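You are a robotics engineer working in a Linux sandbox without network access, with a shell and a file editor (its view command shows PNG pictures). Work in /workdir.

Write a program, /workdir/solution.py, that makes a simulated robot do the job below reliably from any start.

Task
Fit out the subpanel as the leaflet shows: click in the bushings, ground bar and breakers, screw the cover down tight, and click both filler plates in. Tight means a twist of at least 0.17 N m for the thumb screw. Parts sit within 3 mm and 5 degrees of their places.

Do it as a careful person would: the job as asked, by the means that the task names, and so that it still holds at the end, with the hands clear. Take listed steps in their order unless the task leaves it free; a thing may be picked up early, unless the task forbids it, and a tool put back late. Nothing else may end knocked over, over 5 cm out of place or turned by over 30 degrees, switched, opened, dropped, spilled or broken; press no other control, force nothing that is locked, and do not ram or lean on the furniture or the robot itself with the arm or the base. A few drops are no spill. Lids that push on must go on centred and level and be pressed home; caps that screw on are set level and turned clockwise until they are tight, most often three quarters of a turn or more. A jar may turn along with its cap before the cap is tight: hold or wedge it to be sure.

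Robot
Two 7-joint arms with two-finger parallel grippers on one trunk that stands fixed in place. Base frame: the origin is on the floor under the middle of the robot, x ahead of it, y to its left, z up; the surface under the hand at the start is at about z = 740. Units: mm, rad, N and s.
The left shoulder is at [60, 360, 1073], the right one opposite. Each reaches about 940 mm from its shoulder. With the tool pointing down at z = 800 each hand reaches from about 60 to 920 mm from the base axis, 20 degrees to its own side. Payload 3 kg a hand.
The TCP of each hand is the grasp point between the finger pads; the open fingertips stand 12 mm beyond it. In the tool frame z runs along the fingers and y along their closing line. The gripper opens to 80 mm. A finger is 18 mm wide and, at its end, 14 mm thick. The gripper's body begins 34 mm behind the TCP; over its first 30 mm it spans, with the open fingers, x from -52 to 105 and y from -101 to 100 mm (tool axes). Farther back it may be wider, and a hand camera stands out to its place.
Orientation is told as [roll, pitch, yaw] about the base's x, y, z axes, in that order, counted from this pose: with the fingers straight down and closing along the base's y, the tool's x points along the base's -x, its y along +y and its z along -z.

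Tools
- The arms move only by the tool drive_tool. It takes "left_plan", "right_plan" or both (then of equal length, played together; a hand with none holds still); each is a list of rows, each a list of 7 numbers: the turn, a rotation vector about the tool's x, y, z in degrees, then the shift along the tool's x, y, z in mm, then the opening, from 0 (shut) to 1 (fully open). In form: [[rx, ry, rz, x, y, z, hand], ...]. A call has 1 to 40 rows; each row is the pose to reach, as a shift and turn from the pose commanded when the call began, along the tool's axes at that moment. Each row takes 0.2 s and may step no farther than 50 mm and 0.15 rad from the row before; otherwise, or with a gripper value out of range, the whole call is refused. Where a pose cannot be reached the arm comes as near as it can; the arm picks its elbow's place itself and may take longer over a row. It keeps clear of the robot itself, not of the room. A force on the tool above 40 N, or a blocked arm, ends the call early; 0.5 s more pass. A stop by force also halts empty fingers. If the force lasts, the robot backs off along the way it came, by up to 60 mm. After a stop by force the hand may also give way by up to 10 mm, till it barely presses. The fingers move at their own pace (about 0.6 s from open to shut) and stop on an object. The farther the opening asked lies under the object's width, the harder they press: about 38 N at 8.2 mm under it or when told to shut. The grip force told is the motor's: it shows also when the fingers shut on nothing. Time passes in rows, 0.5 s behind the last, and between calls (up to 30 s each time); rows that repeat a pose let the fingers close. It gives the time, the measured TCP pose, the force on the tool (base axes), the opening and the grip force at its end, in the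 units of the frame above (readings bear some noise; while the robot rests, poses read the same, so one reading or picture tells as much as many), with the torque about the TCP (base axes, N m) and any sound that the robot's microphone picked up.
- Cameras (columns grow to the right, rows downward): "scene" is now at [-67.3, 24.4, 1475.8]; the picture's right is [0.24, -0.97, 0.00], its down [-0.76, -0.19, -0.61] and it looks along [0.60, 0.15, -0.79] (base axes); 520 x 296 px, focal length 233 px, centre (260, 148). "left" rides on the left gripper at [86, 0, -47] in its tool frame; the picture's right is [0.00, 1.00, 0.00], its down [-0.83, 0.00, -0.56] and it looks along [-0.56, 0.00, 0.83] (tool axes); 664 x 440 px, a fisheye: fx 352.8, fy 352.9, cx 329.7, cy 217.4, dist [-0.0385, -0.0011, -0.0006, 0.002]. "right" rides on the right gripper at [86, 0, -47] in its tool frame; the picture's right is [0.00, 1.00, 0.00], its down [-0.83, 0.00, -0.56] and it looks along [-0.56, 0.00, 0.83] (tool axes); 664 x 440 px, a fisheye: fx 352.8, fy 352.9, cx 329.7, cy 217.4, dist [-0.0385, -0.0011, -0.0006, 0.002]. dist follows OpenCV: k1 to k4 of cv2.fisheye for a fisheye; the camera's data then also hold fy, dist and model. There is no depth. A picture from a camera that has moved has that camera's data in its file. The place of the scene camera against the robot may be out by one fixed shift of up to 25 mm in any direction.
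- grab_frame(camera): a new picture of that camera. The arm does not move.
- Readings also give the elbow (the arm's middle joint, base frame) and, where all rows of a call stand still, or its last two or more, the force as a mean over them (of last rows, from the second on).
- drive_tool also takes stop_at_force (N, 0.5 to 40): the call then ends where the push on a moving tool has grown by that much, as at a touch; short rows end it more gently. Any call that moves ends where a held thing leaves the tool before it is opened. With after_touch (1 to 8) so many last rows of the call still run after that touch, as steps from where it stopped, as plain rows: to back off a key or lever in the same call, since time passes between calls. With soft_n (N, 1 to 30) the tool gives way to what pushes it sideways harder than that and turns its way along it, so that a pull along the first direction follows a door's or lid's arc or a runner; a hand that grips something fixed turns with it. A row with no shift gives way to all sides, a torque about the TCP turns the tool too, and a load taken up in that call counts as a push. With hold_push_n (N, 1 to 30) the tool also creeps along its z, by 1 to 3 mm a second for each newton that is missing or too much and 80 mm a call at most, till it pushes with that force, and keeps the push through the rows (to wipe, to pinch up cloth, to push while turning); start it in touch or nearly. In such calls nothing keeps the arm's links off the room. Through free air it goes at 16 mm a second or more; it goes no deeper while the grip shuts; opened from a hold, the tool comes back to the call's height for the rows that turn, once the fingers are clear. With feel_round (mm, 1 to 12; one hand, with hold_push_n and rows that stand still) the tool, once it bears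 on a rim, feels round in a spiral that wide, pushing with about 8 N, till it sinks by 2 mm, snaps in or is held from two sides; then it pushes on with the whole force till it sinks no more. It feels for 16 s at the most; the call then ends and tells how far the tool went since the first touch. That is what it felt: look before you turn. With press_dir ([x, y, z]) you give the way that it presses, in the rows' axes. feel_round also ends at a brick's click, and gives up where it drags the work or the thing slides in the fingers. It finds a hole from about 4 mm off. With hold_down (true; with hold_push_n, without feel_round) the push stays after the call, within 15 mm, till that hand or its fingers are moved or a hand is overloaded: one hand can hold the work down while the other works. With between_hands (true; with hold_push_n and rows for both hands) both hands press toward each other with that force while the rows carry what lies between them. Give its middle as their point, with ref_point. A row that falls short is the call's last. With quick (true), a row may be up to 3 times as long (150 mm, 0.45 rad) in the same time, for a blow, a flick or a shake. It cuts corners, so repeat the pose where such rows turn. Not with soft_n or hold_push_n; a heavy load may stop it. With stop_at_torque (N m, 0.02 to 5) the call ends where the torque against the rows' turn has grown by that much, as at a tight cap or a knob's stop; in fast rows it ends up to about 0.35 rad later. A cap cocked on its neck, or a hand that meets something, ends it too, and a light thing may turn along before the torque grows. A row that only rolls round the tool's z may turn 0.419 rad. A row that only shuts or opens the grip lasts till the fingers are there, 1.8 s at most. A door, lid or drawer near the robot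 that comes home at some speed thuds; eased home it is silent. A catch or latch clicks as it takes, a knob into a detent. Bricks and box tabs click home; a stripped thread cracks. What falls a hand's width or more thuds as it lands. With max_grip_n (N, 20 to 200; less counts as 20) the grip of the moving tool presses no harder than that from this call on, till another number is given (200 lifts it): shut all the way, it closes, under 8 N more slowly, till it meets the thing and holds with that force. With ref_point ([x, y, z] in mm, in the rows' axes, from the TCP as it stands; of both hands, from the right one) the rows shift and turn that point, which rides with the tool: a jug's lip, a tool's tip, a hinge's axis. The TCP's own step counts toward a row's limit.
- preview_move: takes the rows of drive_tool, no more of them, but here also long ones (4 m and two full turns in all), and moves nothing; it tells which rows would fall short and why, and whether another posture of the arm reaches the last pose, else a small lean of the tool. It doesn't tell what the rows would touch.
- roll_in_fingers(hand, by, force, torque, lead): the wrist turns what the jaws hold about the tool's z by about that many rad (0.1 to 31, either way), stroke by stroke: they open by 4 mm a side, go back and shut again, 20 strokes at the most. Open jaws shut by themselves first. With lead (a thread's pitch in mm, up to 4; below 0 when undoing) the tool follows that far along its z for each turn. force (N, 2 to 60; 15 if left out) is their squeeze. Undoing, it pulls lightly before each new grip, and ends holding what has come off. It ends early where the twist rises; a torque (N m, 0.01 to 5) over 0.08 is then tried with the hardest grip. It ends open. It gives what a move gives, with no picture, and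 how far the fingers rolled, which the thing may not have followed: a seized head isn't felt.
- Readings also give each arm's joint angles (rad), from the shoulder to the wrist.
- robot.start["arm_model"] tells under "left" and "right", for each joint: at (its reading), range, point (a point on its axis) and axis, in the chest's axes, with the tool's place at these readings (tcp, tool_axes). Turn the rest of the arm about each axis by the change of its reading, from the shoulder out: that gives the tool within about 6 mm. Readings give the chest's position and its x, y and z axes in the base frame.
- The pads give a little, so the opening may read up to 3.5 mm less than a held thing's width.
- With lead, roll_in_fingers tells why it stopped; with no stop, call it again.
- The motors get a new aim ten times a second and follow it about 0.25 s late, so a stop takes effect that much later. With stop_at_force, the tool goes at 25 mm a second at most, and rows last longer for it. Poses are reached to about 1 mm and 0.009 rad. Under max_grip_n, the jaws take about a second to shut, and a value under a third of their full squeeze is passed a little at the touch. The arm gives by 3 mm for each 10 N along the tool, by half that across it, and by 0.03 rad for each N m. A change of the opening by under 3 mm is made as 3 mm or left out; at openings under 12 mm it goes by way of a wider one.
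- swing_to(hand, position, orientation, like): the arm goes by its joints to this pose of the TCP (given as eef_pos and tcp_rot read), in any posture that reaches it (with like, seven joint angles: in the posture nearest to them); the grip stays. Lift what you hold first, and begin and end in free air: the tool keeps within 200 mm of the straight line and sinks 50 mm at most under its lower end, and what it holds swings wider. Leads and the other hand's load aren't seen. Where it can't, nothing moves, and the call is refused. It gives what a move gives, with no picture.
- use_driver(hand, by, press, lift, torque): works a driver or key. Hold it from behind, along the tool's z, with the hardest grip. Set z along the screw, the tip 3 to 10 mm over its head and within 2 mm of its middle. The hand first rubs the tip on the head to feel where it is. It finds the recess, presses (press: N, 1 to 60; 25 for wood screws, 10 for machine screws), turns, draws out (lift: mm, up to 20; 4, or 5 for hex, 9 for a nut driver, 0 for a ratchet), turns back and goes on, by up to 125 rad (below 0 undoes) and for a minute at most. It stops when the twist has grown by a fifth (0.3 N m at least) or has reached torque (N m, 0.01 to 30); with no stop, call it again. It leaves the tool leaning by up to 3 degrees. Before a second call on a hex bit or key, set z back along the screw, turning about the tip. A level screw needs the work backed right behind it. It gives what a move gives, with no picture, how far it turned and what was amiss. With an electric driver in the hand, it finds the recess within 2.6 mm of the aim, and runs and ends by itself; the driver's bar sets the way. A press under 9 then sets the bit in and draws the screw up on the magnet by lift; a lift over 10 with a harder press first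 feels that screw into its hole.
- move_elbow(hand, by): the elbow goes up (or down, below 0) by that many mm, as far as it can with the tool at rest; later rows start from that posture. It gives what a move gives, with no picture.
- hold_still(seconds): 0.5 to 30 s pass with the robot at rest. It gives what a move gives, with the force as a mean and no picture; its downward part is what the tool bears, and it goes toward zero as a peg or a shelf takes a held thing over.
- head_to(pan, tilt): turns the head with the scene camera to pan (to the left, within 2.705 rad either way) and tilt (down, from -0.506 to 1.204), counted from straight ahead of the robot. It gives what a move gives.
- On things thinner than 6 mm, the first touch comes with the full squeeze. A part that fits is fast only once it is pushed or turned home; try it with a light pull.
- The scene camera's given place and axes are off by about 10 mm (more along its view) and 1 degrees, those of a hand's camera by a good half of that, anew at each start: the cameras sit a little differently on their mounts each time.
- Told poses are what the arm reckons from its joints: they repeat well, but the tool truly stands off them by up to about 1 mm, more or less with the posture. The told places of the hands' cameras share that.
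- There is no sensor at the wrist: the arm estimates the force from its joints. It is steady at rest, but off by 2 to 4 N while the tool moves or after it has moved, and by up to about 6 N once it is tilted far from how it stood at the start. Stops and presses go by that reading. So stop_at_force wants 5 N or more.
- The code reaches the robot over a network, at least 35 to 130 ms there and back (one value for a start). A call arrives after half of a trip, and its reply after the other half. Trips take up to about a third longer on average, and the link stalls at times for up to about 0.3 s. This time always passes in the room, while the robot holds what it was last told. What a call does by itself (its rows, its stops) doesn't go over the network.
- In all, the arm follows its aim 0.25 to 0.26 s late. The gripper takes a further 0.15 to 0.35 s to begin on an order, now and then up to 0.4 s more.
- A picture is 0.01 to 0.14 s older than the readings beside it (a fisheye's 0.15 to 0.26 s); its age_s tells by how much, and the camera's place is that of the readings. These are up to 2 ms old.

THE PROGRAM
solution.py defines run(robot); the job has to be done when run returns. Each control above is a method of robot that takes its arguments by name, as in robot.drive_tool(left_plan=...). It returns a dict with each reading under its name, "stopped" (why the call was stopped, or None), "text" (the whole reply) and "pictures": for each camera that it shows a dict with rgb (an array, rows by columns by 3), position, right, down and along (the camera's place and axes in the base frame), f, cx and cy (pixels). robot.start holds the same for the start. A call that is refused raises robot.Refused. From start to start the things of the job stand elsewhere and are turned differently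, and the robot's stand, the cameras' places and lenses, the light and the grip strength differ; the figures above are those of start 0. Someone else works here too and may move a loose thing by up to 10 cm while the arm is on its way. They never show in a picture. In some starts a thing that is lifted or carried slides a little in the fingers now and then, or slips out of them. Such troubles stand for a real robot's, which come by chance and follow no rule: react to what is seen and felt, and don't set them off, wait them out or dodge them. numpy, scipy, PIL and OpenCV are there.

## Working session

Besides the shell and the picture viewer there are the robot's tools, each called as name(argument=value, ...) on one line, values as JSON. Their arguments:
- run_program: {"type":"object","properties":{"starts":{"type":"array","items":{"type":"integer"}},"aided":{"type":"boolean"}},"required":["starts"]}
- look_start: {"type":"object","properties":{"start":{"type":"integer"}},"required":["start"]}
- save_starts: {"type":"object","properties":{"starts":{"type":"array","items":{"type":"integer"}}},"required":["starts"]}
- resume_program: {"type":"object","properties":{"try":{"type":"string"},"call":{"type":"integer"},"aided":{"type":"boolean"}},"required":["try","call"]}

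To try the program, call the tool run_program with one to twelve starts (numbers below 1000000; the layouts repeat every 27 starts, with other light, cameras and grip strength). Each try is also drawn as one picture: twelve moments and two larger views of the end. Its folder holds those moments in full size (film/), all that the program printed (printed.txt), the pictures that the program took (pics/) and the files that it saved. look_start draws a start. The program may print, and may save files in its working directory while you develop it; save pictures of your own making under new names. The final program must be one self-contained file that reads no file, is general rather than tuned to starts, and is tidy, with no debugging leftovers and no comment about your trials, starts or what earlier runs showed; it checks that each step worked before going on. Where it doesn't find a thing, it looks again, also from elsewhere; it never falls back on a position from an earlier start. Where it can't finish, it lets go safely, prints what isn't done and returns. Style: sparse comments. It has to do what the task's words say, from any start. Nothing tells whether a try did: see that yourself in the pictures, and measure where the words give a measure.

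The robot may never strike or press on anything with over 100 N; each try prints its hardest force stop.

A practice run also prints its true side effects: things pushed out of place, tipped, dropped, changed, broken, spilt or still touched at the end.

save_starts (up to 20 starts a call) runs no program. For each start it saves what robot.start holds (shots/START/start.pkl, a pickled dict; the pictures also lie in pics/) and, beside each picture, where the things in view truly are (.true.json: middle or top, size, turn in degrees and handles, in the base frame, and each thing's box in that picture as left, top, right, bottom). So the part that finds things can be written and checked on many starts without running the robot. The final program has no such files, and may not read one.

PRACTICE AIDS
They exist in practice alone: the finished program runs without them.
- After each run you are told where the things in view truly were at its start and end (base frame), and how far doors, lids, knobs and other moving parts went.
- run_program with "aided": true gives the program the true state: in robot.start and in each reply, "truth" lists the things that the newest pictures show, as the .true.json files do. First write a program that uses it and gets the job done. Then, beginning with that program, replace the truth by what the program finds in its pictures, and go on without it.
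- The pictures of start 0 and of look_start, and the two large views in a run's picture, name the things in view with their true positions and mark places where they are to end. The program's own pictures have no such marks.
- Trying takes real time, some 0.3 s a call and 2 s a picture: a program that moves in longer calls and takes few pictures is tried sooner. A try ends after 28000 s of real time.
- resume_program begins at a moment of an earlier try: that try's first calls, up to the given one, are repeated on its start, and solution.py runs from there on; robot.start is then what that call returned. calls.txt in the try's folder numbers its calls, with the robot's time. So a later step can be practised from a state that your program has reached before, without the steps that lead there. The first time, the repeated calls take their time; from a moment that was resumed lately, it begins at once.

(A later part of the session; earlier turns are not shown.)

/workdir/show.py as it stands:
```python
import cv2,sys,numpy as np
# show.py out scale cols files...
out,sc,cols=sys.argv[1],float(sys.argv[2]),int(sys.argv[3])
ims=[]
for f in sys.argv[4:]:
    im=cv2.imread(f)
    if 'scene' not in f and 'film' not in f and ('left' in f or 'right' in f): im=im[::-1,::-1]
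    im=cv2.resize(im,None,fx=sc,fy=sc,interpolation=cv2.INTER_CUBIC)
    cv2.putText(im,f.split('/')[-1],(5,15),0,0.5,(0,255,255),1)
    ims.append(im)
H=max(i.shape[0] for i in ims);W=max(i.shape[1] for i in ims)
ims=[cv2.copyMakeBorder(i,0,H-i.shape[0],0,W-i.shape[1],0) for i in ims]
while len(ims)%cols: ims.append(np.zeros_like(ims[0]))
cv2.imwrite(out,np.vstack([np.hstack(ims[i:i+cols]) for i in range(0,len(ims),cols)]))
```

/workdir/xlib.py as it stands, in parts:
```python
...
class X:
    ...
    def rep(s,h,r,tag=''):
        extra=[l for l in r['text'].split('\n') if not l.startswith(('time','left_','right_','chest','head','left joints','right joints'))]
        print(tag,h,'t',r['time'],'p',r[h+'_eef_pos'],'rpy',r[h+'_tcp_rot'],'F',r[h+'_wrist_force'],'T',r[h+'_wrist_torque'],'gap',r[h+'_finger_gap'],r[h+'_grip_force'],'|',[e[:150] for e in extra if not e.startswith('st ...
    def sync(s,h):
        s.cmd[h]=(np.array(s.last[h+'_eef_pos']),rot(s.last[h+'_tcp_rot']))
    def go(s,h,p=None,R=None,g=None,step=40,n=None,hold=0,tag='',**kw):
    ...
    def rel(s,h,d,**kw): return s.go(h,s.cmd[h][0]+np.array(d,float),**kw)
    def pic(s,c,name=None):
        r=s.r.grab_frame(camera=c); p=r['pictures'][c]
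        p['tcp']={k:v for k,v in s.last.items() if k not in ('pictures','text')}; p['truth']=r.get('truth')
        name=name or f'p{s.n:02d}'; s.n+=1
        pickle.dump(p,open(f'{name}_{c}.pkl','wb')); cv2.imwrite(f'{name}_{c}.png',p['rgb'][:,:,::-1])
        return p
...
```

View /workdir/v/a.png

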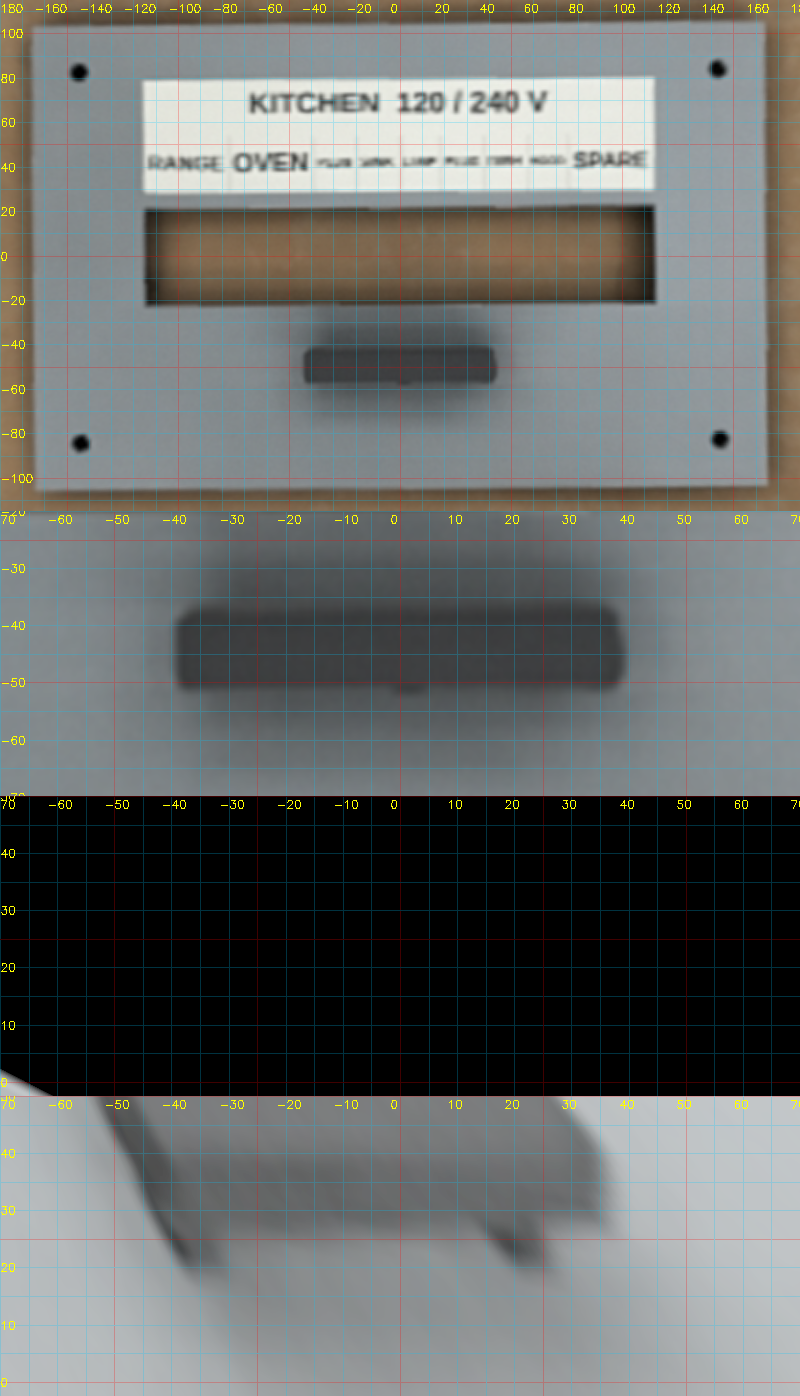

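```bash
cd /workdir; cat > exp.py <<'E'
def run(robot):
    x=X(robot); D=np.radians
    def pick(h,xy,z,yaw,g):
        x.go(h,x.cmd[h][0]*[1,1,0]+[0,0,900]); x.go(h,[*xy,900],[0,0,yaw],g=g); x.go(h,[*xy,z+25]); x.go(h,[*xy,z],stop_at_force=8); x.go(h,g=0,hold=5,tag='GRIP'); x.go(h,[*xy,900],hold=2,tag='LIFT')
    def put(h,xy,z,yaw,g):
        x.go(h,[*xy,900],[0,0,yaw]); x.go(h,[*xy,z+15]); x.go(h,[*xy,z-3],stop_at_force=6); x.go(h,g=g,hold=4); x.go(h,[*xy,900])
    def steps(h,xy,z0,z1,yaw,name,dz=1.5):
        x.go(h,[*xy,900],[0,0,yaw]); x.go(h,[*xy,z0],hold=2,tag=name); x.pic(h,name+'a')
        z=z0
        while z>z1:
            z-=dz; r=x.go(h,[*xy,z],hold=2,tag=name+' %.1f'%z)
            if r['stopped'] or r[h+'_wrist_force'][2]>33: break
        x.pic(h,name+'b')
        p=np.array(x.last[h+'_eef_pos']); x.go(h,p+[0,0,2],hold=2,tag=name+' pull')
    pick('right',(600,-41.2),758,D(1.5),1.0); put('right',(330,-200),758,0,1.0); x.go('right',[400,-450,1050])
    L='left'
    pick(L,(762,145),771,0.9,0.55); steps(L,(660.3,370.4),786,762,0,'bush1'); x.go(L,g=0.5,hold=3)
    pick(L,(748,91),771,0.9,0.55); x.go(L,[662.3,191.6,900],[0,0,0]); x.go(L,[662.3,191.6,786]); x.rel(L,[0,0,-10],stop_at_force=6,tag='bush2')
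    r=x.go(L,hold=2,hold_push_n=25,feel_round=4,tag='bush2 feel'); print(r['text'][-500:]); x.pic(L,'bush2'); x.go(L,g=0.5,hold=3)
    pick(L,(676,-119),794,-1.553,0.8); steps(L,(588.7,375.2),836,800,-1.571,'b50',2); x.go(L,g=0.7,hold=3)
    x.go(L,[588,375,900]); x.go(L,[560,330,900],[0,0.2,0],hold=1); x.pic(L,'b50c')
    pick(L,(555.5,653.2),774,D(22),0.5); x.pic(L,'cover0'); steps(L,(545.5,280.1),856,825,-1.571,'cover',2); x.go(L,g=0.5,hold=3)
    x.go(L,[545,280,920]); x.go(L,[560,330,950],[0,0.2,0],hold=1); x.pic(L,'coverc')
    pick(L,(589,-185),772,-0.7,0.55); x.go(L,[506.5,424.2,900],[0,0,0]); x.go(L,[506.5,424.2,850]); x.rel(L,[0,0,-25],stop_at_force=6,tag='screw'); x.pic(L,'screwa')
    for k in range(3):
        r=robot.roll_in_fingers(hand=L,by=20,torque=0.22,lead=1.0); x.last=r; x.sync(L); x.rep(L,r,'ROLL'); print(r['text'][-600:]); x.g[L]=r['left_finger_gap']/80
    x.pic(L,'screwb')
    pick(L,(642,-7),764,D(-95),0.3); steps(L,(589.5,280.1-104.5),842,820,0,'fill'); x.go(L,g=0.3,hold=3)
    x.rel(L,[0,0,80]); x.go(L,[560,300,950],[0,0.2,0],hold=1); x.pic(L,'end')
E
cat xlib.py exp.py > solution.py
```

```text
(no output)
```

run_program(starts=[0])

```text
start 0: the program ran to its end; ended at 399 s after 159 calls; force stops 2, the hardest at 60 N; side effects: none; picture: runs/010_start0/film.png
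truly, at the start (base frame, mm): panel cover middle [539.0, 694.0, 759.0], turned 22.0 degrees; cable bushing middle [748.0, 91.0, 751.0], turned 8.0 degrees; cable bushing middle [762.0, 145.0, 751.0], turned 167.0 degrees; cable bushing middle [686.0, -183.0, 751.0], turned 13.0 degrees; cable bushing middle [433.0, -74.0, 751.0], turned 151.0 degrees; ground bar middle [730.0, 415.0, 745.0], turned -106.0 degrees; fifty amp breaker middle [676.0, -119.0, 773.0], turned -89.0 degrees; thirty amp breaker middle [563.0, 73.0, 759.0], turned 25.0 degrees; twenty amp breaker middle [334.0, -27.0, 749.0], turned -174.0 degrees; ground fault breaker middle [605.0, -41.0, 749.0], turned 18.0 degrees; fifteen amp breaker middle [745.0, -13.0, 749.0], turned 87.0 degrees; twenty amp breaker middle [467.0, -238.0, 749.0], turned -43.0 degrees; ground fault breaker middle [517.0, -66.0, 749.0], turned -123.0 degrees; fifteen amp breaker middle [448.0, 53.0, 749.0], turned -20.0 degrees; thumb screw middle [589.0, -185.0, 755.0], turned -5.0 degrees; thumb screw middle [758.0, -232.0, 755.0], turned -165.0 degrees
truly, at the end (base frame, mm): panel cover middle [590.0, 281.0, 820.0], turned -90.0 degrees; cable bushing middle [747.0, 95.0, 751.0], turned 32.0 degrees; cable bushing middle [661.0, 370.0, 756.0], turned 113.0 degrees; cable bushing middle [686.0, -183.0, 751.0], turned 13.0 degrees; cable bushing middle [433.0, -74.0, 751.0], turned 151.0 degrees; fifty amp breaker middle [590.0, 375.0, 799.0], turned -90.0 degrees; thirty amp breaker middle [563.0, 73.0, 759.0], turned 25.0 degrees; twenty amp breaker middle [334.0, -27.0, 749.0], turned -174.0 degrees; ground fault breaker middle [336.0, -201.0, 749.0], turned 17.0 degrees; fifteen amp breaker middle [745.0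, -13.0, 749.0], turned 87.0 degrees; twenty amp breaker middle [467.0, -238.0, 749.0], turned -43.0 degrees; ground fault breaker middle [517.0, -66.0, 749.0], turned -123.0 degrees; fifteen amp breaker middle [448.0, 53.0, 749.0], turned -20.0 degrees; thumb screw middle [507.0, 423.0, 813.0], turned -83.0 degrees; thumb screw middle [758.0, -232.0, 755.0], turned -165.0 degrees; thumb screw middle [852.0, -21.0, 755.0], turned -169.0 degrees
p [588.9, 175.3, 840.4] rpy [-0.002, 0.002, 0.004] F [-0.4, -1.2, 1.5] T [0.11, 0.09, 0.2] gap 5.0 38.1 | []
fill 839.0 left t 376.2 p [589.2, 175.6, 839.0] rpy [-0.002, 0.002, 0.004] F [-0.6, -1.0, 1.0] T [-0.03, 0.03, 0.19] gap 5.0 38.4 | []
fill 837.5 left t 377.4 p [589.1, 175.4, 837.5] rpy [-0.002, 0.002, 0.004] F [-0.7, -0.4, 1.1] T [-0.05, 0.0, 0.15] gap 5.0 38.2 | []
fill 836.0 left t 378.6 p [589.2, 175.5, 836.1] rpy [-0.002, 0.002, 0.004] F [-0.5, -0.5, 1.3] T [0.13, -0.03, 0.12] gap 5.0 37.9 | []
fill 834.5 left t 379.8 p [589.4, 175.4, 835.1] rpy [-0.002, 0.004, 0.004] F [0.1, -0.8, 2.8] T [0.09, 0.04, 0.15] gap 5.0 38.0 | []
fill 833.0 left t 381.0 p [589.4, 175.4, 835.1] rpy [-0.002, 0.005, 0.001] F [-0.9, -0.1, 5.9] T [0.06, 0.11, 0.14] gap 5.0 38.0 | []
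fill 831.5 left t 382.2 p [589.5, 175.4, 835.1] rpy [-0.002, 0.007, 0.004] F [-2.7, 0.6, 10.5] T [0.06, 0.18, 0.15] gap 5.0 37.6 | []
fill 830.0 left t 383.4 p [589.5, 175.4, 835.0] rpy [-0.002, 0.007, 0.004] F [-3.5, 0.9, 12.8] T [0.09, 0.23, 0.14] gap 5.0 37.7 | []
fill 828.5 left t 384.6 p [589.6, 175.4, 835.0] rpy [-0.002, 0.007, 0.004] F [-4.2, 1.5, 15.1] T [0.1, 0.28, 0.15] gap 5.0 37.7 | []
fill 827.0 left t 385.8 p [589.8, 175.5, 834.8] rpy [-0.002, 0.007, 0.006] F [-5.2, 1.9, 19.0] T [0.11, 0.28, 0.2] gap 5.0 37.8 | []
fill 825.5 left t 387.0 p [590.0, 175.7, 834.3] rpy [-0.002, 0.006, 0.007] F [-5.5, 2.4, 20.4] T [0.06, 0.33, 0.31] gap 5.0 38.2 | []
fill 824.0 left t 388.2 p [590.0, 175.7, 834.2] rpy [-0.002, 0.004, 0.009] F [-4.8, 2.4, 22.6] T [0.07, 0.32, 0.33] gap 5.0 38.1 | []
fill 822.5 left t 389.4 p [591.6, 177.1, 828.6] rpy [-0.002, -0.011, 0.007] F [1.8, 2.4, 12.1] T [0.13, 0.0, 0.26] gap 5.0 37.7 | ['heard: snap']
fill 821.0 left t 390.6 p [591.6, 177.0, 828.5] rpy [0.0, -0.011, 0.007] F [0.5, 3.2, 14.7] T [0.13, -0.07, 0.27] gap 5.0 38.1 | []
fill 819.5 left t 391.8 p [591.6, 177.0, 828.5] rpy [0.0, -0.011, 0.007] F [-1.2, 4.1, 19.3] T [0.15, -0.01, 0.26] gap 5.0 38.1 | []
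fill pull left t 393.1 p [591.6, 177.1, 828.6] rpy [0.0, -0.007, 0.005] F [-0.1, -1.4, -5.3] T [0.1, -0.2, 0.31] gap 5.0 38.2 | []
 left t 395.4 p [591.5, 177.1, 828.5] rpy [-0.002, -0.01, 0.007] F [-0.1, -1.0, -0.1] T [0.11, 0.17, 0.13] gap 24.1 0.2 | []
 left t 397.4 p [591.4, 176.7, 909.6] rpy [-0.004, -0.002, -0.002] F [0.4, -0.9, 1.2] T [-0.05, 0.26, 0.05] gap 24.1 0.0 | []
 left t 399.0 p [560.0, 299.8, 948.7] rpy [-0.004, 0.197, 0.0] F [0.7, -0.1, -0.3] T [-0.09, -0.07, -0.01] gap 24.1 0.0 | []
```

```bash
cd /workdir; P=$(ls -d runs/*|tail -1); grep -v "^ left t.*| \[\]$" $P/printed.txt | grep -v "^ right" | sed 's/rpy \[[^]]*\]//; s/ left t [0-9.]*//; s/| \[\]//' | cut -c1-260
```

```text
GRIP right t 8.1 p [600.1, -41.6, 758.2]  F [-2.0, 0.5, -0.6] T [-0.09, -0.1, 0.09] gap 75.6 37.7 
LIFT right t 9.9 p [600.1, -41.7, 900.1]  F [-2.2, 0.7, -1.9] T [-0.09, -0.05, 0.12] gap 75.6 38.2 
 p [762.1, 144.6, 774.3]  F [-0.1, 0.0, 1.1] T [-0.18, 0.13, 0.02] gap 44.1 0.1 | ["stopped in row 1 (left hand): the force on the tool changed by as much as was asked; the commanded pose now lies on the row's line, as far along as th"]
GRIP p [761.6, 144.6, 774.3]  F [-0.4, -0.1, 2.0] T [0.05, 0.21, 0.12] gap 25.0 38.1 
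LIFT p [761.0, 145.1, 899.8]  F [-0.2, -0.2, 0.6] T [-0.11, -0.01, 0.17] gap 25.0 38.2 
bush1 p [659.3, 370.4, 785.0]  F [0.4, 0.7, 0.5] T [-0.01, 0.23, 0.12] gap 25.0 38.2 
bush1 784.5 p [659.4, 370.4, 783.5]  F [0.0, 0.2, 0.6] T [0.04, 0.17, 0.14] gap 25.0 37.9 
bush1 783.0 p [659.4, 370.4, 782.2]  F [-0.5, -0.4, 0.2] T [0.08, 0.15, 0.11] gap 25.0 37.9 
bush1 781.5 p [659.5, 370.4, 780.6]  F [-0.5, -0.3, 0.2] T [0.1, 0.11, 0.09] gap 25.0 38.2 
bush1 780.0 p [659.6, 370.2, 779.4]  F [0.0, -0.1, 0.9] T [0.02, 0.2, 0.2] gap 25.0 38.2 
bush1 778.5 p [660.0, 370.2, 779.2]  F [-0.2, -0.1, 3.9] T [0.02, 0.22, 0.2] gap 25.0 38.3 
bush1 777.0 p [660.3, 370.2, 779.1]  F [-0.1, 0.1, 6.0] T [-0.04, 0.19, 0.21] gap 25.0 37.6 
bush1 775.5 p [660.3, 370.2, 779.0]  F [-0.8, 0.4, 8.3] T [-0.05, 0.2, 0.19] gap 25.0 37.8 
bush1 774.0 p [660.4, 370.2, 778.9]  F [-2.4, 0.3, 12.0] T [-0.05, 0.23, 0.2] gap 25.0 37.7 
bush1 772.5 p [660.4, 370.3, 778.9]  F [-3.5, 0.4, 14.3] T [-0.05, 0.23, 0.19] gap 25.0 37.4 
bush1 771.0 p [660.6, 370.2, 778.6]  F [-5.0, 0.0, 18.0] T [0.04, 0.28, 0.21] gap 25.0 38.7 
bush1 769.5 p [660.0, 370.4, 777.7]  F [-7.8, 0.1, 18.5] T [0.16, 0.27, 0.12] gap 25.0 38.1 | ['heard: snap']
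bush1 768.0 p [660.0, 370.4, 777.7]  F [-7.4, -0.4, 20.4] T [0.17, 0.28, 0.12] gap 25.0 37.3 
bush1 766.5 p [660.3, 370.4, 776.6]  F [-7.7, -0.4, 22.7] T [0.06, 0.26, 0.22] gap 25.0 38.0 
bush1 765.0 p [660.7, 370.7, 775.2]  F [-7.8, -0.4, 22.5] T [0.03, 0.18, 0.26] gap 25.0 37.9 
bush1 763.5 p [660.8, 370.6, 774.8]  F [-8.7, -0.1, 24.9] T [0.13, 0.35, 0.21] gap 25.0 38.2 
bush1 762.0 p [660.7, 370.7, 774.8]  F [-10.9, 0.0, 28.6] T [0.17, 0.18, 0.29] gap 25.0 37.4 
bush1 pull p [660.7, 370.6, 774.8]  F [5.4, 0.6, -4.7] T [0.05, 0.07, 0.21] gap 25.0 37.9 
 p [747.5, 91.0, 775.2]  F [0.4, -0.4, 0.5] T [-0.02, 0.3, -0.02] gap 43.9 0.0 | ["stopped in row 1 (left hand): the force on the tool changed by as much as was asked; the commanded pose now lies on the row's line, as far along as th"]
GRIP p [748.1, 90.6, 775.5]  F [-0.2, 0.9, 2.1] T [-0.05, 0.11, 0.08] gap 0.0 26.9 
LIFT p [748.1, 90.9, 900.1]  F [0.9, 0.4, 0.6] T [-0.04, 0.13, 0.14] gap 0.0 26.9 
bush2 p [662.2, 191.3, 775.0]  F [-0.6, -0.8, 0.9] T [0.06, 0.04, 0.17] gap 0.0 26.7 
bush2 feel p [664.7, 196.1, 774.2]  F [-1.8, -0.6, 3.1] T [-0.23, 0.21, 0.04] gap 0.0 0.0 | ['the left tool went since the first touch: [2.0, 5.2, -0.4]', 'stopped in row 3 (left hand): the force on the tool passed its limit at 40 N (the readings are from afte
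ght_elbow: [-54.1, -370.1, 1378.9]
left joints allow a turn about the tool's z of: [4.538, -2.443]
the left tool went since the first touch: [2.0, 5.2, -0.4]
chest position: [-0.1, -0.2, 1073.1]
chest axes: [[1.0, 0.0, 0.0002], [0.0, 1.0, 0.0001], [-0.0002, -0.0001, 1.0]]
head pan, tilt: [0.246, 0.909]
stops so far: 2, the hardest at 60 N
stopped in row 3 (left hand): the force on the tool passed its limit at 40 N (the readings are from after the stop); the commanded pose is now the measured one
GRIP p [677.7, -119.2, 794.4]  F [-1.1, -0.5, 3.8] T [0.07, -0.08, 0.11] gap 41.8 37.9 
LIFT p [676.8, -119.4, 898.3]  F [-0.8, 0.4, -2.1] T [-0.14, -0.03, 0.02] gap 41.8 37.9 
b50 p [588.5, 374.9, 836.6]  F [-0.3, 0.0, -2.2] T [-0.15, 0.03, -0.01] gap 41.8 37.3 
b50 834.0 p [588.5, 374.9, 835.2]  F [-0.5, 0.0, -1.6] T [-0.07, -0.06, 0.01] gap 41.8 38.0 
b50 832.0 p [588.4, 374.9, 833.4]  F [-0.5, 0.0, -2.3] T [-0.05, 0.04, 0.08] gap 41.8 38.1 
b50 830.0 p [588.5, 375.0, 831.5]  F [-0.6, -0.5, -2.0] T [0.02, 0.04, 0.03] gap 41.8 37.8 
b50 828.0 p [588.3, 374.9, 829.1]  F [-1.3, -0.5, -1.3] T [-0.03, 0.14, 0.13] gap 41.8 38.4 
b50 826.0 p [588.4, 374.6, 827.6]  F [-0.7, -1.6, -0.7] T [-0.11, 0.05, 0.05] gap 41.8 38.1 
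b50 824.0 p [589.3, 374.2, 826.6]  F [1.6, -0.2, 3.4] T [-0.02, 0.13, 0.08] gap 41.8 37.9 
b50 822.0 p [589.0, 374.3, 823.4]  F [3.5, -0.9, -0.3] T [-0.12, -0.08, -0.01] gap 41.8 38.6 
b50 820.0 p [589.2, 374.4, 821.7]  F [3.8, -1.1, -0.1] T [-0.08, 0.13, 0.03] gap 41.8 37.9 
b50 818.0 p [589.3, 374.4, 821.6]  F [2.3, -0.9, 4.4] T [-0.12, 0.2, 0.03] gap 41.8 37.7 
b50 816.0 p [589.4, 374.4, 821.5]  F [0.9, -1.2, 9.2] T [-0.08, 0.29, 0.07] gap 41.8 38.5 
b50 814.0 p [589.5, 374.4, 821.4]  F [-0.7, -1.0, 14.2] T [-0.08, 0.33, 0.06] gap 41.8 38.1 
b50 812.0 p [589.9, 374.3, 820.6]  F [-0.6, -2.4, 16.6] T [-0.12, 0.52, 0.05] gap 41.8 37.9 | ['heard: snap']
b50 810.0 p [589.9, 374.3, 820.6]  F [-3.1, -1.6, 21.1] T [-0.13, 0.53, 0.05] gap 41.8 38.0 
b50 808.0 p [589.9, 374.3, 820.6]  F [-4.9, -1.4, 25.7] T [-0.14, 0.58, 0.09] gap 41.8 37.0 
b50 806.0 p [589.9, 374.3, 820.6]  F [-6.4, -1.5, 30.2] T [-0.15, 0.63, 0.11] gap 41.8 38.1 
b50 804.0 p [589.9, 374.3, 820.6]  F [-8.5, -1.5, 34.9] T [-0.12, 0.66, 0.06] gap 41.8 38.0 
b50 pull p [589.9, 374.3, 820.6]  F [-6.6, -1.5, 30.2] T [-0.14, 0.62, 0.11] gap 41.8 37.6 
GRIP p [555.0, 653.3, 773.3]  F [-0.6, 0.0, 0.7] T [-0.25, 0.05, -0.03] gap 13.9 38.2 
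LIFT p [555.5, 653.5, 899.8]  F [-0.9, -0.9, -4.3] T [-0.29, -0.08, 0.03] gap 13.9 38.1 
cover p [545.5, 280.1, 855.6]  F [-0.8, -0.5, -4.3] T [0.08, 0.26, 0.12] gap 13.9 37.8 
cover 854.0 p [545.6, 280.0, 854.1]  F [-0.6, -0.4, -4.2] T [0.0, 0.32, 0.02] gap 13.9 37.9 
cover 852.0 p [545.2, 279.8, 851.5]  F [-0.5, -0.7, -4.0] T [0.0, 0.28, -0.05] gap 13.9 37.8 
cover 850.0 p [545.3, 280.3, 850.2]  F [-0.6, -0.9, -4.3] T [-0.04, 0.34, 0.09] gap 13.9 38.3 
cover 848.0 p [545.5, 280.4, 847.9]  F [-0.5, -0.7, -4.2] T [-0.09, 0.39, 0.05] gap 13.9 37.8 
cover 846.0 p [545.5, 280.4, 846.4]  F [-0.7, -0.4, -4.1] T [0.02, 0.36, -0.03] gap 13.9 38.0 
cover 844.0 p [545.5, 280.8, 843.7]  F [-0.4, -0.3, -3.6] T [-0.02, 0.34, 0.0] gap 13.9 38.2 
cover 842.0 p [545.5, 280.5, 841.8]  F [-0.7, -0.5, -3.4] T [0.22, 0.3, 0.1] gap 13.9 37.8 
cover 840.0 p [545.7, 280.5, 840.1]  F [0.1, 1.1, -3.6] T [0.2, 0.22, 0.23] gap 13.9 37.8 
cover 838.0 p [545.5, 280.6, 838.3]  F [-0.6, 0.3, -5.2] T [0.02, 0.43, 0.14] gap 13.9 37.9 
cover 836.0 p [545.5, 280.6, 835.9]  F [0.3, 0.3, -4.6] T [0.05, 0.55, 0.07] gap 13.9 37.5 
cover 834.0 p [545.7, 280.3, 834.3]  F [0.1, -0.1, -3.8] T [0.26, 0.23, 0.13] gap 13.9 38.3 
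cover 832.0 p [545.8, 280.3, 834.1]  F [0.6, -0.8, 1.9] T [0.29, 0.22, 0.2] gap 13.9 38.3 
cover 830.0 p [545.8, 280.3, 834.1]  F [-1.5, -0.7, 7.4] T [0.29, 0.23, 0.2] gap 13.9 38.2 
cover 828.0 p [545.8, 280.3, 834.1]  F [-3.9, 0.2, 12.9] T [-0.05, 0.29, 0.03] gap 13.9 37.9 
cover 826.0 p [545.8, 280.3, 834.1]  F [-5.4, 0.2, 17.4] T [0.19, 0.29, 0.2] gap 13.9 37.9 
cover 824.0 p [545.8, 280.3, 834.1]  F [-7.2, 0.7, 22.8] T [0.05, 0.34, 0.06] gap 13.9 37.9 
cover pull p [545.6, 280.8, 835.2]  F [-0.1, -0.3, -4.6] T [0.26, 0.36, 0.04] gap 13.9 37.3 
GRIP p [589.9, -185.1, 772.3]  F [-0.8, -0.9, 1.3] T [0.06, 0.01, 0.04] gap 23.5 37.9 
LIFT p [589.5, -185.3, 900.5]  F [-1.0, 0.0, 0.5] T [-0.26, -0.03, 0.01] gap 23.5 37.3 
screw p [507.6, 424.1, 842.2]  F [-0.1, 0.3, -1.0] T [-0.09, 0.15, 0.04] gap 23.5 37.7 | ["stopped in row 1 (left hand): the force on the tool changed by as much as was asked; the commanded pose now lies on the row's line, as far along as th"]
ROLL p [506.4, 423.5, 838.5]  F [0.4, -1.1, 1.8] T [0.18, 0.13, 0.19] gap 37.6 0.0 | ['fingers rolled: 19.548', 'strokes: 7']
3, 0.44, -3.639]
left_elbow: [186.9, 445.9, 1361.2]
right_eef_pos: [400.1, -449.2, 1049.3]
right_tcp_rot: [-0.003, 0.004, 0.002]
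right_wrist_force: [-2.0, 1.5, 1.7]
right_mean force: [-1.94, 1.53, 1.4]
right_wrist_torque: [-0.1, -0.09, 0.05]
right_finger_gap: 80.0
right_grip_force: 0.1
right_joint angles: [-0.052, -0.606, -0.195, 2.698, -0.133, 1.045, -0.148]
right_elbow: [-54.1, -370.1, 1378.9]
chest position: [0.1, -0.1, 1073.1]
chest axes: [[1.0, 0.0, 0.0], [0.0, 1.0, 0.0], [0.0, 0.0, 1.0]]
head pan, tilt: [0.246, 0.909]
stops so far: 2, the hardest at 60 N
fingers rolled: 19.548
strokes: 7
ROLL p [506.7, 423.4, 835.8]  F [-0.2, 0.3, 0.1] T [-0.17, 0.05, 0.14] gap 37.6 0.1 | ['fingers rolled: 15.708', 'strokes: 6']
 0.422, -3.662]
left_elbow: [189.1, 445.9, 1361.0]
right_eef_pos: [400.1, -449.2, 1049.3]
right_tcp_rot: [-0.003, 0.004, 0.002]
right_wrist_force: [-2.3, 0.6, 0.6]
right_mean force: [-2.32, 0.58, 0.65]
right_wrist_torque: [0.06, -0.16, 0.05]
right_finger_gap: 80.0
right_grip_force: 0.1
right_joint angles: [-0.052, -0.606, -0.194, 2.698, -0.133, 1.045, -0.148]
right_elbow: [-54.1, -370.1, 1378.9]
chest position: [0.1, -0.1, 1073.1]
chest axes: [[1.0, 0.0, 0.0], [0.0, 1.0, 0.0], [0.0, 0.0, 1.0]]
head pan, tilt: [0.246, 0.909]
stops so far: 2, the hardest at 60 N
fingers rolled: 15.708
strokes: 6
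ROLL p [506.9, 423.6, 835.7]  F [0.3, -0.6, 1.1] T [-0.04, 0.05, 0.12] gap 37.8 0.0 | ['fingers rolled: 4.294', 'strokes: 4', 'stopped: the twist at the wrist rose to the torque asked for']
s: [400.1, -449.3, 1049.3]
right_tcp_rot: [-0.003, 0.002, 0.002]
right_wrist_force: [-2.3, -0.9, 0.0]
right_mean force: [-2.29, -0.84, -0.02]
right_wrist_torque: [0.22, -0.14, 0.04]
right_finger_gap: 80.0
right_grip_force: 0.1
right_joint angles: [-0.052, -0.606, -0.194, 2.698, -0.133, 1.045, -0.148]
right_elbow: [-54.1, -370.1, 1378.9]
chest position: [0.1, -0.1, 1073.1]
chest axes: [[1.0, 0.0, 0.0], [0.0, 1.0, 0.0], [0.0, 0.0, 1.0]]
head pan, tilt: [0.246, 0.909]
stops so far: 2, the hardest at 60 N
fingers rolled: 4.294
strokes: 4
stopped: the twist at the wrist rose to the torque asked for
GRIP p [641.8, -6.9, 764.3]  F [0.5, -0.6, 0.3] T [0.3, 0.15, 0.05] gap 5.0 37.7 
LIFT p [641.3, -6.6, 900.2]  F [0.0, -1.2, 0.4] T [0.17, 0.15, 0.17] gap 5.0 38.2 
fill p [589.4, 175.5, 841.5]  F [-0.1, -1.5, 2.2] T [0.17, 0.18, 0.12] gap 5.0 38.0 
fill 840.5 p [588.9, 175.3, 840.4]  F [-0.4, -1.2, 1.5] T [0.11, 0.09, 0.2] gap 5.0 38.1 
fill 839.0 p [589.2, 175.6, 839.0]  F [-0.6, -1.0, 1.0] T [-0.03, 0.03, 0.19] gap 5.0 38.4 
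fill 837.5 p [589.1, 175.4, 837.5]  F [-0.7, -0.4, 1.1] T [-0.05, 0.0, 0.15] gap 5.0 38.2 
fill 836.0 p [589.2, 175.5, 836.1]  F [-0.5, -0.5, 1.3] T [0.13, -0.03, 0.12] gap 5.0 37.9 
fill 834.5 p [589.4, 175.4, 835.1]  F [0.1, -0.8, 2.8] T [0.09, 0.04, 0.15] gap 5.0 38.0 
fill 833.0 p [589.4, 175.4, 835.1]  F [-0.9, -0.1, 5.9] T [0.06, 0.11, 0.14] gap 5.0 38.0 
fill 831.5 p [589.5, 175.4, 835.1]  F [-2.7, 0.6, 10.5] T [0.06, 0.18, 0.15] gap 5.0 37.6 
fill 830.0 p [589.5, 175.4, 835.0]  F [-3.5, 0.9, 12.8] T [0.09, 0.23, 0.14] gap 5.0 37.7 
fill 828.5 p [589.6, 175.4, 835.0]  F [-4.2, 1.5, 15.1] T [0.1, 0.28, 0.15] gap 5.0 37.7 
fill 827.0 p [589.8, 175.5, 834.8]  F [-5.2, 1.9, 19.0] T [0.11, 0.28, 0.2] gap 5.0 37.8 
fill 825.5 p [590.0, 175.7, 834.3]  F [-5.5, 2.4, 20.4] T [0.06, 0.33, 0.31] gap 5.0 38.2 
fill 824.0 p [590.0, 175.7, 834.2]  F [-4.8, 2.4, 22.6] T [0.07, 0.32, 0.33] gap 5.0 38.1 
fill 822.5 p [591.6, 177.1, 828.6]  F [1.8, 2.4, 12.1] T [0.13, 0.0, 0.26] gap 5.0 37.7 | ['heard: snap']
fill 821.0 p [591.6, 177.0, 828.5]  F [0.5, 3.2, 14.7] T [0.13, -0.07, 0.27] gap 5.0 38.1 
fill 819.5 p [591.6, 177.0, 828.5]  F [-1.2, 4.1, 19.3] T [0.15, -0.01, 0.26] gap 5.0 38.1 
fill pull p [591.6, 177.1, 828.6]  F [-0.1, -1.4, -5.3] T [0.1, -0.2, 0.31] gap 5.0 38.2 
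```

```bash
cd /workdir; P=runs/010_start0; grep -n roll $P/calls.txt; sed -n '126,132p' $P/calls.txt; python3 show.py v/a.png 0.85 3 $P/bush1a_left.png $P/b50a_left.png $P/b50c_left.png $P/cover0_left.png $P/screwa_left.png $P/end_left.png
cat > exp.py <<'E'
def run(robot):
    x=X(robot); L='left'
    for tq in (0.22,0.3,0.4,0.5,0.7,1.0):
        r=robot.roll_in_fingers(hand=L,by=2,torque=tq,lead=1.0); x.last=r; x.sync(L); x.rep(L,r,'ROLL %.2f'%tq)
        t=robot.grab_frame(camera='left')['truth']; print([(q['centre'],q['yaw']) for q in t if q['name']=='thumb screw' and q['centre'][2]>800])
E
cat xlib.py exp.py > solution.py
```

```text
126:126 258.7 s roll_in_fingers
127:127 321.2 s roll_in_fingers
128:128 357.9 s roll_in_fingers
126 258.7 s roll_in_fingers
127 321.2 s roll_in_fingers
128 357.9 s roll_in_fingers
129 358.1 s grab_frame
130 359.3 s drive_tool
131 362.3 s drive_tool
132 363.5 s drive_tool
```

View /workdir/v/a.png

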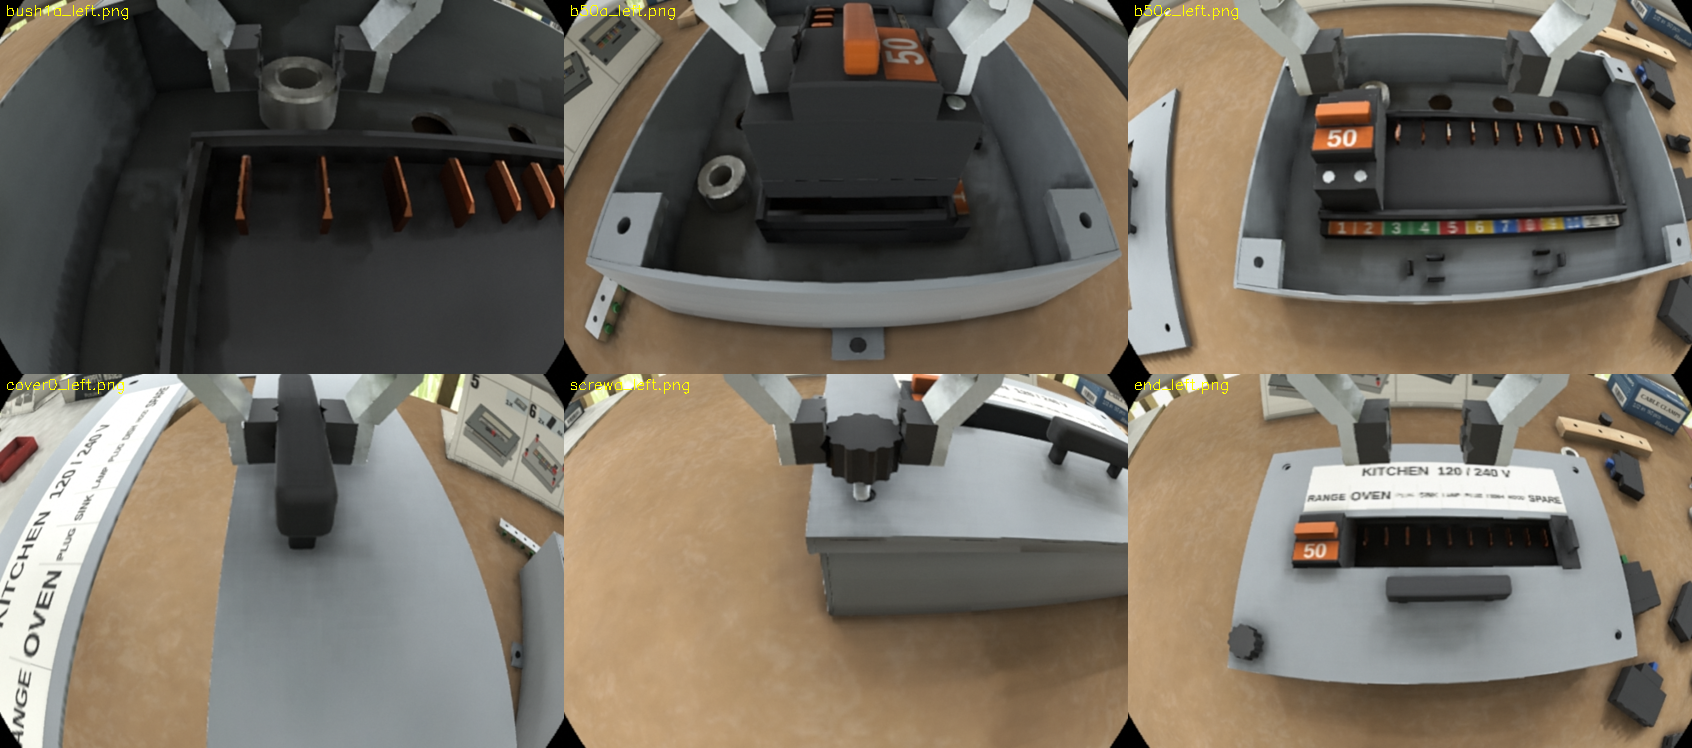

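resume_program(try="runs/010_start0", call=129, aided=true)

```text
start 0: the program ran to its end; ended at 481 s after 12 calls; force stops 2, the hardest at 60 N; side effects: none; picture: runs/011_start0/film.png
truly, at the start (base frame, mm): panel cover middle [539.0, 694.0, 759.0], turned 22.0 degrees; cable bushing middle [748.0, 91.0, 751.0], turned 8.0 degrees; cable bushing middle [762.0, 145.0, 751.0], turned 167.0 degrees; cable bushing middle [686.0, -183.0, 751.0], turned 13.0 degrees; cable bushing middle [433.0, -74.0, 751.0], turned 151.0 degrees; ground bar middle [730.0, 415.0, 745.0], turned -106.0 degrees; fifty amp breaker middle [676.0, -119.0, 773.0], turned -89.0 degrees; thirty amp breaker middle [563.0, 73.0, 759.0], turned 25.0 degrees; twenty amp breaker middle [334.0, -27.0, 749.0], turned -174.0 degrees; ground fault breaker middle [605.0, -41.0, 749.0], turned 18.0 degrees; fifteen amp breaker middle [745.0, -13.0, 749.0], turned 87.0 degrees; twenty amp breaker middle [467.0, -238.0, 749.0], turned -43.0 degrees; ground fault breaker middle [517.0, -66.0, 749.0], turned -123.0 degrees; fifteen amp breaker middle [448.0, 53.0, 749.0], turned -20.0 degrees; thumb screw middle [589.0, -185.0, 755.0], turned -5.0 degrees; thumb screw middle [758.0, -232.0, 755.0], turned -165.0 degrees
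truly, at the end (base frame, mm): panel cover middle [590.0, 281.0, 820.0], turned -90.0 degrees; cable bushing middle [747.0, 95.0, 751.0], turned 32.0 degrees; cable bushing middle [661.0, 370.0, 756.0], turned 113.0 degrees; cable bushing middle [686.0, -183.0, 751.0], turned 13.0 degrees; cable bushing middle [433.0, -74.0, 751.0], turned 151.0 degrees; fifty amp breaker middle [590.0, 375.0, 799.0], turned -90.0 degrees; thirty amp breaker middle [563.0, 73.0, 759.0], turned 25.0 degrees; twenty amp breaker middle [334.0, -27.0, 749.0], turned -174.0 degrees; ground fault breaker middle [336.0, -201.0, 749.0], turned 17.0 degrees; fifteen amp breaker middle [745.0, -13.0, 749.0], turned 87.0 degrees; twenty amp breaker middle [467.0, -238.0, 749.0], turned -43.0 degrees; ground fault breaker middle [517.0, -66.0, 749.0], turned -123.0 degrees; fifteen amp breaker middle [448.0, 53.0, 749.0], turned -20.0 degrees; thumb screw middle [507.0, 423.0, 813.0], turned -91.0 degrees; thumb screw middle [758.0, -232.0, 755.0], turned -165.0 degrees; thumb screw middle [852.0, -21.0, 755.0], turned -169.0 degrees
ROLL 0.22 left t 369.7 p [506.1, 423.1, 836.0] rpy [-0.011, -0.007, 2.941] F [0.6, -1.7, 0.4] T [0.16, 0.11, -0.02] gap 37.8 0.0 | ['fingers rolled: 2.007', 'strokes: 2']
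[([507.0, 423.0, 813.0], -86.0)]
ROLL 0.30 left t 393.7 p [507.4, 423.3, 836.2] rpy [-0.009, 0.0, 3.061] F [-0.4, 1.0, 0.0] T [-0.21, -0.05, 0.13] gap 37.8 0.1 | ['fingers rolled: 2.007', 'strokes: 3']
[([507.0, 423.0, 813.0], -87.0)]
ROLL 0.40 left t 418.1 p [507.4, 423.3, 836.5] rpy [-0.014, 0.005, -3.103] F [0.1, -0.4, 0.6] T [0.11, 0.18, -0.12] gap 37.8 0.1 | ['fingers rolled: 2.007', 'strokes: 3']
[([507.0, 423.0, 813.0], -88.0)]
ROLL 0.50 left t 441.6 p [507.3, 423.3, 836.9] rpy [-0.009, 0.007, -2.986] F [0.6, -0.3, -0.2] T [-0.03, 0.07, 0.13] gap 37.8 0.2 | ['fingers rolled: 2.007', 'strokes: 3']
[([507.0, 423.0, 813.0], -89.0)]
ROLL 0.70 left t 464.8 p [507.1, 424.0, 837.1] rpy [-0.007, 0.0, -2.866] F [-0.3, -0.5, 0.0] T [0.02, 0.07, 0.06] gap 37.8 0.0 | ['fingers rolled: 2.007', 'strokes: 3']
[([507.0, 423.0, 813.0], -90.0)]
ROLL 1.00 left t 480.4 p [506.9, 423.1, 837.3] rpy [0.0, 0.002, 2.478] F [0.4, 0.3, 0.1] T [-0.11, 0.17, 0.08] gap 37.6 0.1 | ['fingers rolled: 2.007', 'strokes: 2']
[([507.0, 423.0, 813.0], -91.0)]
```

```bash
cd /workdir; P=$(ls -d runs/*|tail -1); cat $P/printed.txt | cut -c1-330
```

```text
ROLL 0.22 left t 369.7 p [506.1, 423.1, 836.0] rpy [-0.011, -0.007, 2.941] F [0.6, -1.7, 0.4] T [0.16, 0.11, -0.02] gap 37.8 0.0 | ['fingers rolled: 2.007', 'strokes: 2']
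[([507.0, 423.0, 813.0], -86.0)]
ROLL 0.30 left t 393.7 p [507.4, 423.3, 836.2] rpy [-0.009, 0.0, 3.061] F [-0.4, 1.0, 0.0] T [-0.21, -0.05, 0.13] gap 37.8 0.1 | ['fingers rolled: 2.007', 'strokes: 3']
[([507.0, 423.0, 813.0], -87.0)]
ROLL 0.40 left t 418.1 p [507.4, 423.3, 836.5] rpy [-0.014, 0.005, -3.103] F [0.1, -0.4, 0.6] T [0.11, 0.18, -0.12] gap 37.8 0.1 | ['fingers rolled: 2.007', 'strokes: 3']
[([507.0, 423.0, 813.0], -88.0)]
ROLL 0.50 left t 441.6 p [507.3, 423.3, 836.9] rpy [-0.009, 0.007, -2.986] F [0.6, -0.3, -0.2] T [-0.03, 0.07, 0.13] gap 37.8 0.2 | ['fingers rolled: 2.007', 'strokes: 3']
[([507.0, 423.0, 813.0], -89.0)]
ROLL 0.70 left t 464.8 p [507.1, 424.0, 837.1] rpy [-0.007, 0.0, -2.866] F [-0.3, -0.5, 0.0] T [0.02, 0.07, 0.06] gap 37.8 0.0 | ['fingers rolled: 2.007', 'strokes: 3']
[([507.0, 423.0, 813.0], -90.0)]
ROLL 1.00 left t 480.4 p [506.9, 423.1, 837.3] rpy [0.0, 0.002, 2.478] F [0.4, 0.3, 0.1] T [-0.11, 0.17, 0.08] gap 37.6 0.1 | ['fingers rolled: 2.007', 'strokes: 2']
[([507.0, 423.0, 813.0], -91.0)]
```

```bash
cd /workdir; cat > exp.py <<'E'
def run(robot):
    x=X(robot); L='left'
    x.rep=lambda *a,**k:None
    def tq(n=8):
        T=[robot.hold_still(seconds=0.5)['left_wrist_torque'][2] for _ in range(n)]
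        return round(float(np.mean(T)),3),round(float(np.std(T)),3)
    def tr():
        t=robot.grab_frame(camera='left')['truth']; return [(q['centre'],q['yaw']) for q in t if q['name']=='thumb screw' and q['centre'][2]>800]
    print(x.last['left_eef_pos'],x.last['left_tcp_rot'],x.last['left_joint angles'])
    yaw=x.last['left_tcp_rot'][2]
    for z in (835.7,830,825):
        x.go(L,[506.7,423.4,z],[0,0,yaw],g=0.47,hold=2)
        x.go(L,None,[0,0,yaw-0.5],hold=1); a=tq()
        x.go(L,None,[0,0,yaw],hold=1); x.go(L,g=0,hold=5); gp=x.last['left_finger_gap']
        out=[]
        for d in (0.05,0.1,0.2,0.5):
            x.go(L,None,[0,0,yaw-d],n=4,hold=1); out.append((tq(),round(yaw-x.last['left_tcp_rot'][2],3),x.last['left_finger_gap']))
        x.go(L,g=0.47,hold=4); b=tq()
        print(z,gp,'free',a,'grip',out,'open',b,tr())
E
cat xlib.py exp.py > solution.py
```

```text
(no output)
```

resume_program(try="runs/010_start0", call=129, aided=true)

```text
start 0: the program ran to its end; ended at 564 s after 174 calls; force stops 0; side effects: none; picture: runs/012_start0/film.png
truly, at the start (base frame, mm): panel cover middle [539.0, 694.0, 759.0], turned 22.0 degrees; cable bushing middle [748.0, 91.0, 751.0], turned 8.0 degrees; cable bushing middle [762.0, 145.0, 751.0], turned 167.0 degrees; cable bushing middle [686.0, -183.0, 751.0], turned 13.0 degrees; cable bushing middle [433.0, -74.0, 751.0], turned 151.0 degrees; ground bar middle [730.0, 415.0, 745.0], turned -106.0 degrees; fifty amp breaker middle [676.0, -119.0, 773.0], turned -89.0 degrees; thirty amp breaker middle [563.0, 73.0, 759.0], turned 25.0 degrees; twenty amp breaker middle [334.0, -27.0, 749.0], turned -174.0 degrees; ground fault breaker middle [605.0, -41.0,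 749.0], turned 18.0 degrees; fifteen amp breaker middle [745.0, -13.0, 749.0], turned 87.0 degrees; twenty amp breaker middle [467.0, -238.0, 749.0], turned -43.0 degrees; ground fault breaker middle [517.0, -66.0, 749.0], turned -123.0 degrees; fifteen amp breaker middle [448.0, 53.0, 749.0], turned -20.0 degrees; thumb screw middle [589.0, -185.0, 755.0], turned -5.0 degrees; thumb screw middle [758.0, -232.0, 755.0], turned -165.0 degrees
truly, at the end (base frame, mm): panel cover middle [590.0, 281.0, 820.0], turned -90.0 degrees; cable bushing middle [747.0, 95.0, 751.0], turned 32.0 degrees; cable bushing middle [661.0, 370.0, 756.0], turned 113.0 degrees; cable bushing middle [686.0, -183.0, 751.0], turned 13.0 degrees; cable bushing middle [433.0, -74.0, 751.0], turned 151.0 degrees; ground bar middle [730.0, 415.0, 745.0], turned -106.0 degrees; fifty amp breaker middle [590.0, 375.0, 799.0], turned -90.0 degrees; thirty amp breaker middle [563.0, 73.0, 759.0], turned 25.0 degrees; twenty amp breaker middle [334.0, -27.0, 749.0], turned -174.0 degrees; ground fault breaker middle [336.0, -201.0, 749.0], turned 17.0 degrees; fifteen amp breaker middle [745.0, -13.0, 749.0], turned 87.0 degrees; twenty amp breaker middle [467.0, -238.0, 749.0], turned -43.0 degrees; ground fault breaker middle [517.0, -66.0, 749.0], turned -123.0 degrees; fifteen amp breaker middle [448.0, 53.0, 749.0], turned -20.0 degrees; thumb screw middle [507.0, 423.0, 813.0], turned -101.0 degrees; thumb screw middle [758.0, -232.0, 755.0], turned -165.0 degrees
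[506.8, 423.7, 835.8] [0.0, 0.009, -1.344] [-0.463, 0.204, 0.295, 2.557, -0.178, 0.394, -1.353]
835.7 23.3 free (0.205, 0.005) grip [((0.149, 0.015), 0.047, 23.3), ((-0.02, 0.016), 0.096, 23.3), ((0.145, 0.064), 0.192, 23.1), ((0.106, 0.046), 0.494, 23.3)] open (0.068, 0.004) [([507.0, 423.0, 813.0], -95.0)]
830 23.5 free (-0.09, 0.0) grip [((0.054, 0.025), 0.044, 23.7), ((-0.009, 0.049), 0.096, 23.5), ((0.071, 0.033), 0.192, 23.5), ((0.145, 0.046), 0.497, 23.7)] open (0.146, 0.005) [([507.0, 423.0, 813.0], -98.0)]
825 23.9 free (0.091, 0.003) grip [((-0.04, 0.027), 0.043, 23.7), ((-0.026, 0.02), 0.094, 23.5), ((0.156, 0.046), 0.192, 23.7), ((0.086, 0.051), 0.496, 23.7)] open (0.136, 0.005) [([507.0, 423.0, 813.0], -101.0)]
```

```bash
cd /workdir; cat > exp.py <<'E'
def run(robot):
    x=X(robot); L='left'
    x.rep=lambda *a,**k:None
    def tr():
        t=robot.grab_frame(camera='left')['truth']; return [(q['yaw']) for q in t if q['name']=='thumb screw' and q['centre'][2]>800]
    yaw=x.last['left_tcp_rot'][2]
    for g in (0.47,0):
      for tq in (0.1,0.15,0.2,0.25,0.3,0.4,0.5,0.7):
        x.go(L,[506.7,423.4,830],[0,0,yaw+0.1],g=0.47,hold=3); x.go(L,None,[0,0,yaw]); x.go(L,g=g,hold=5)
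        r=x.go(L,None,[0,0,yaw-0.8],n=10,stop_at_torque=tq)
        print(g,tq,bool(r['stopped']),round(yaw-r['left_tcp_rot'][2],2),r['left_wrist_torque'][2],tr() if g==0 else '',[l for l in r['text'].split('\n') if 'heard' in l])
        x.go(L,g=0.47,hold=4)
E
cat xlib.py exp.py > solution.py
```

```text
(no output)
```

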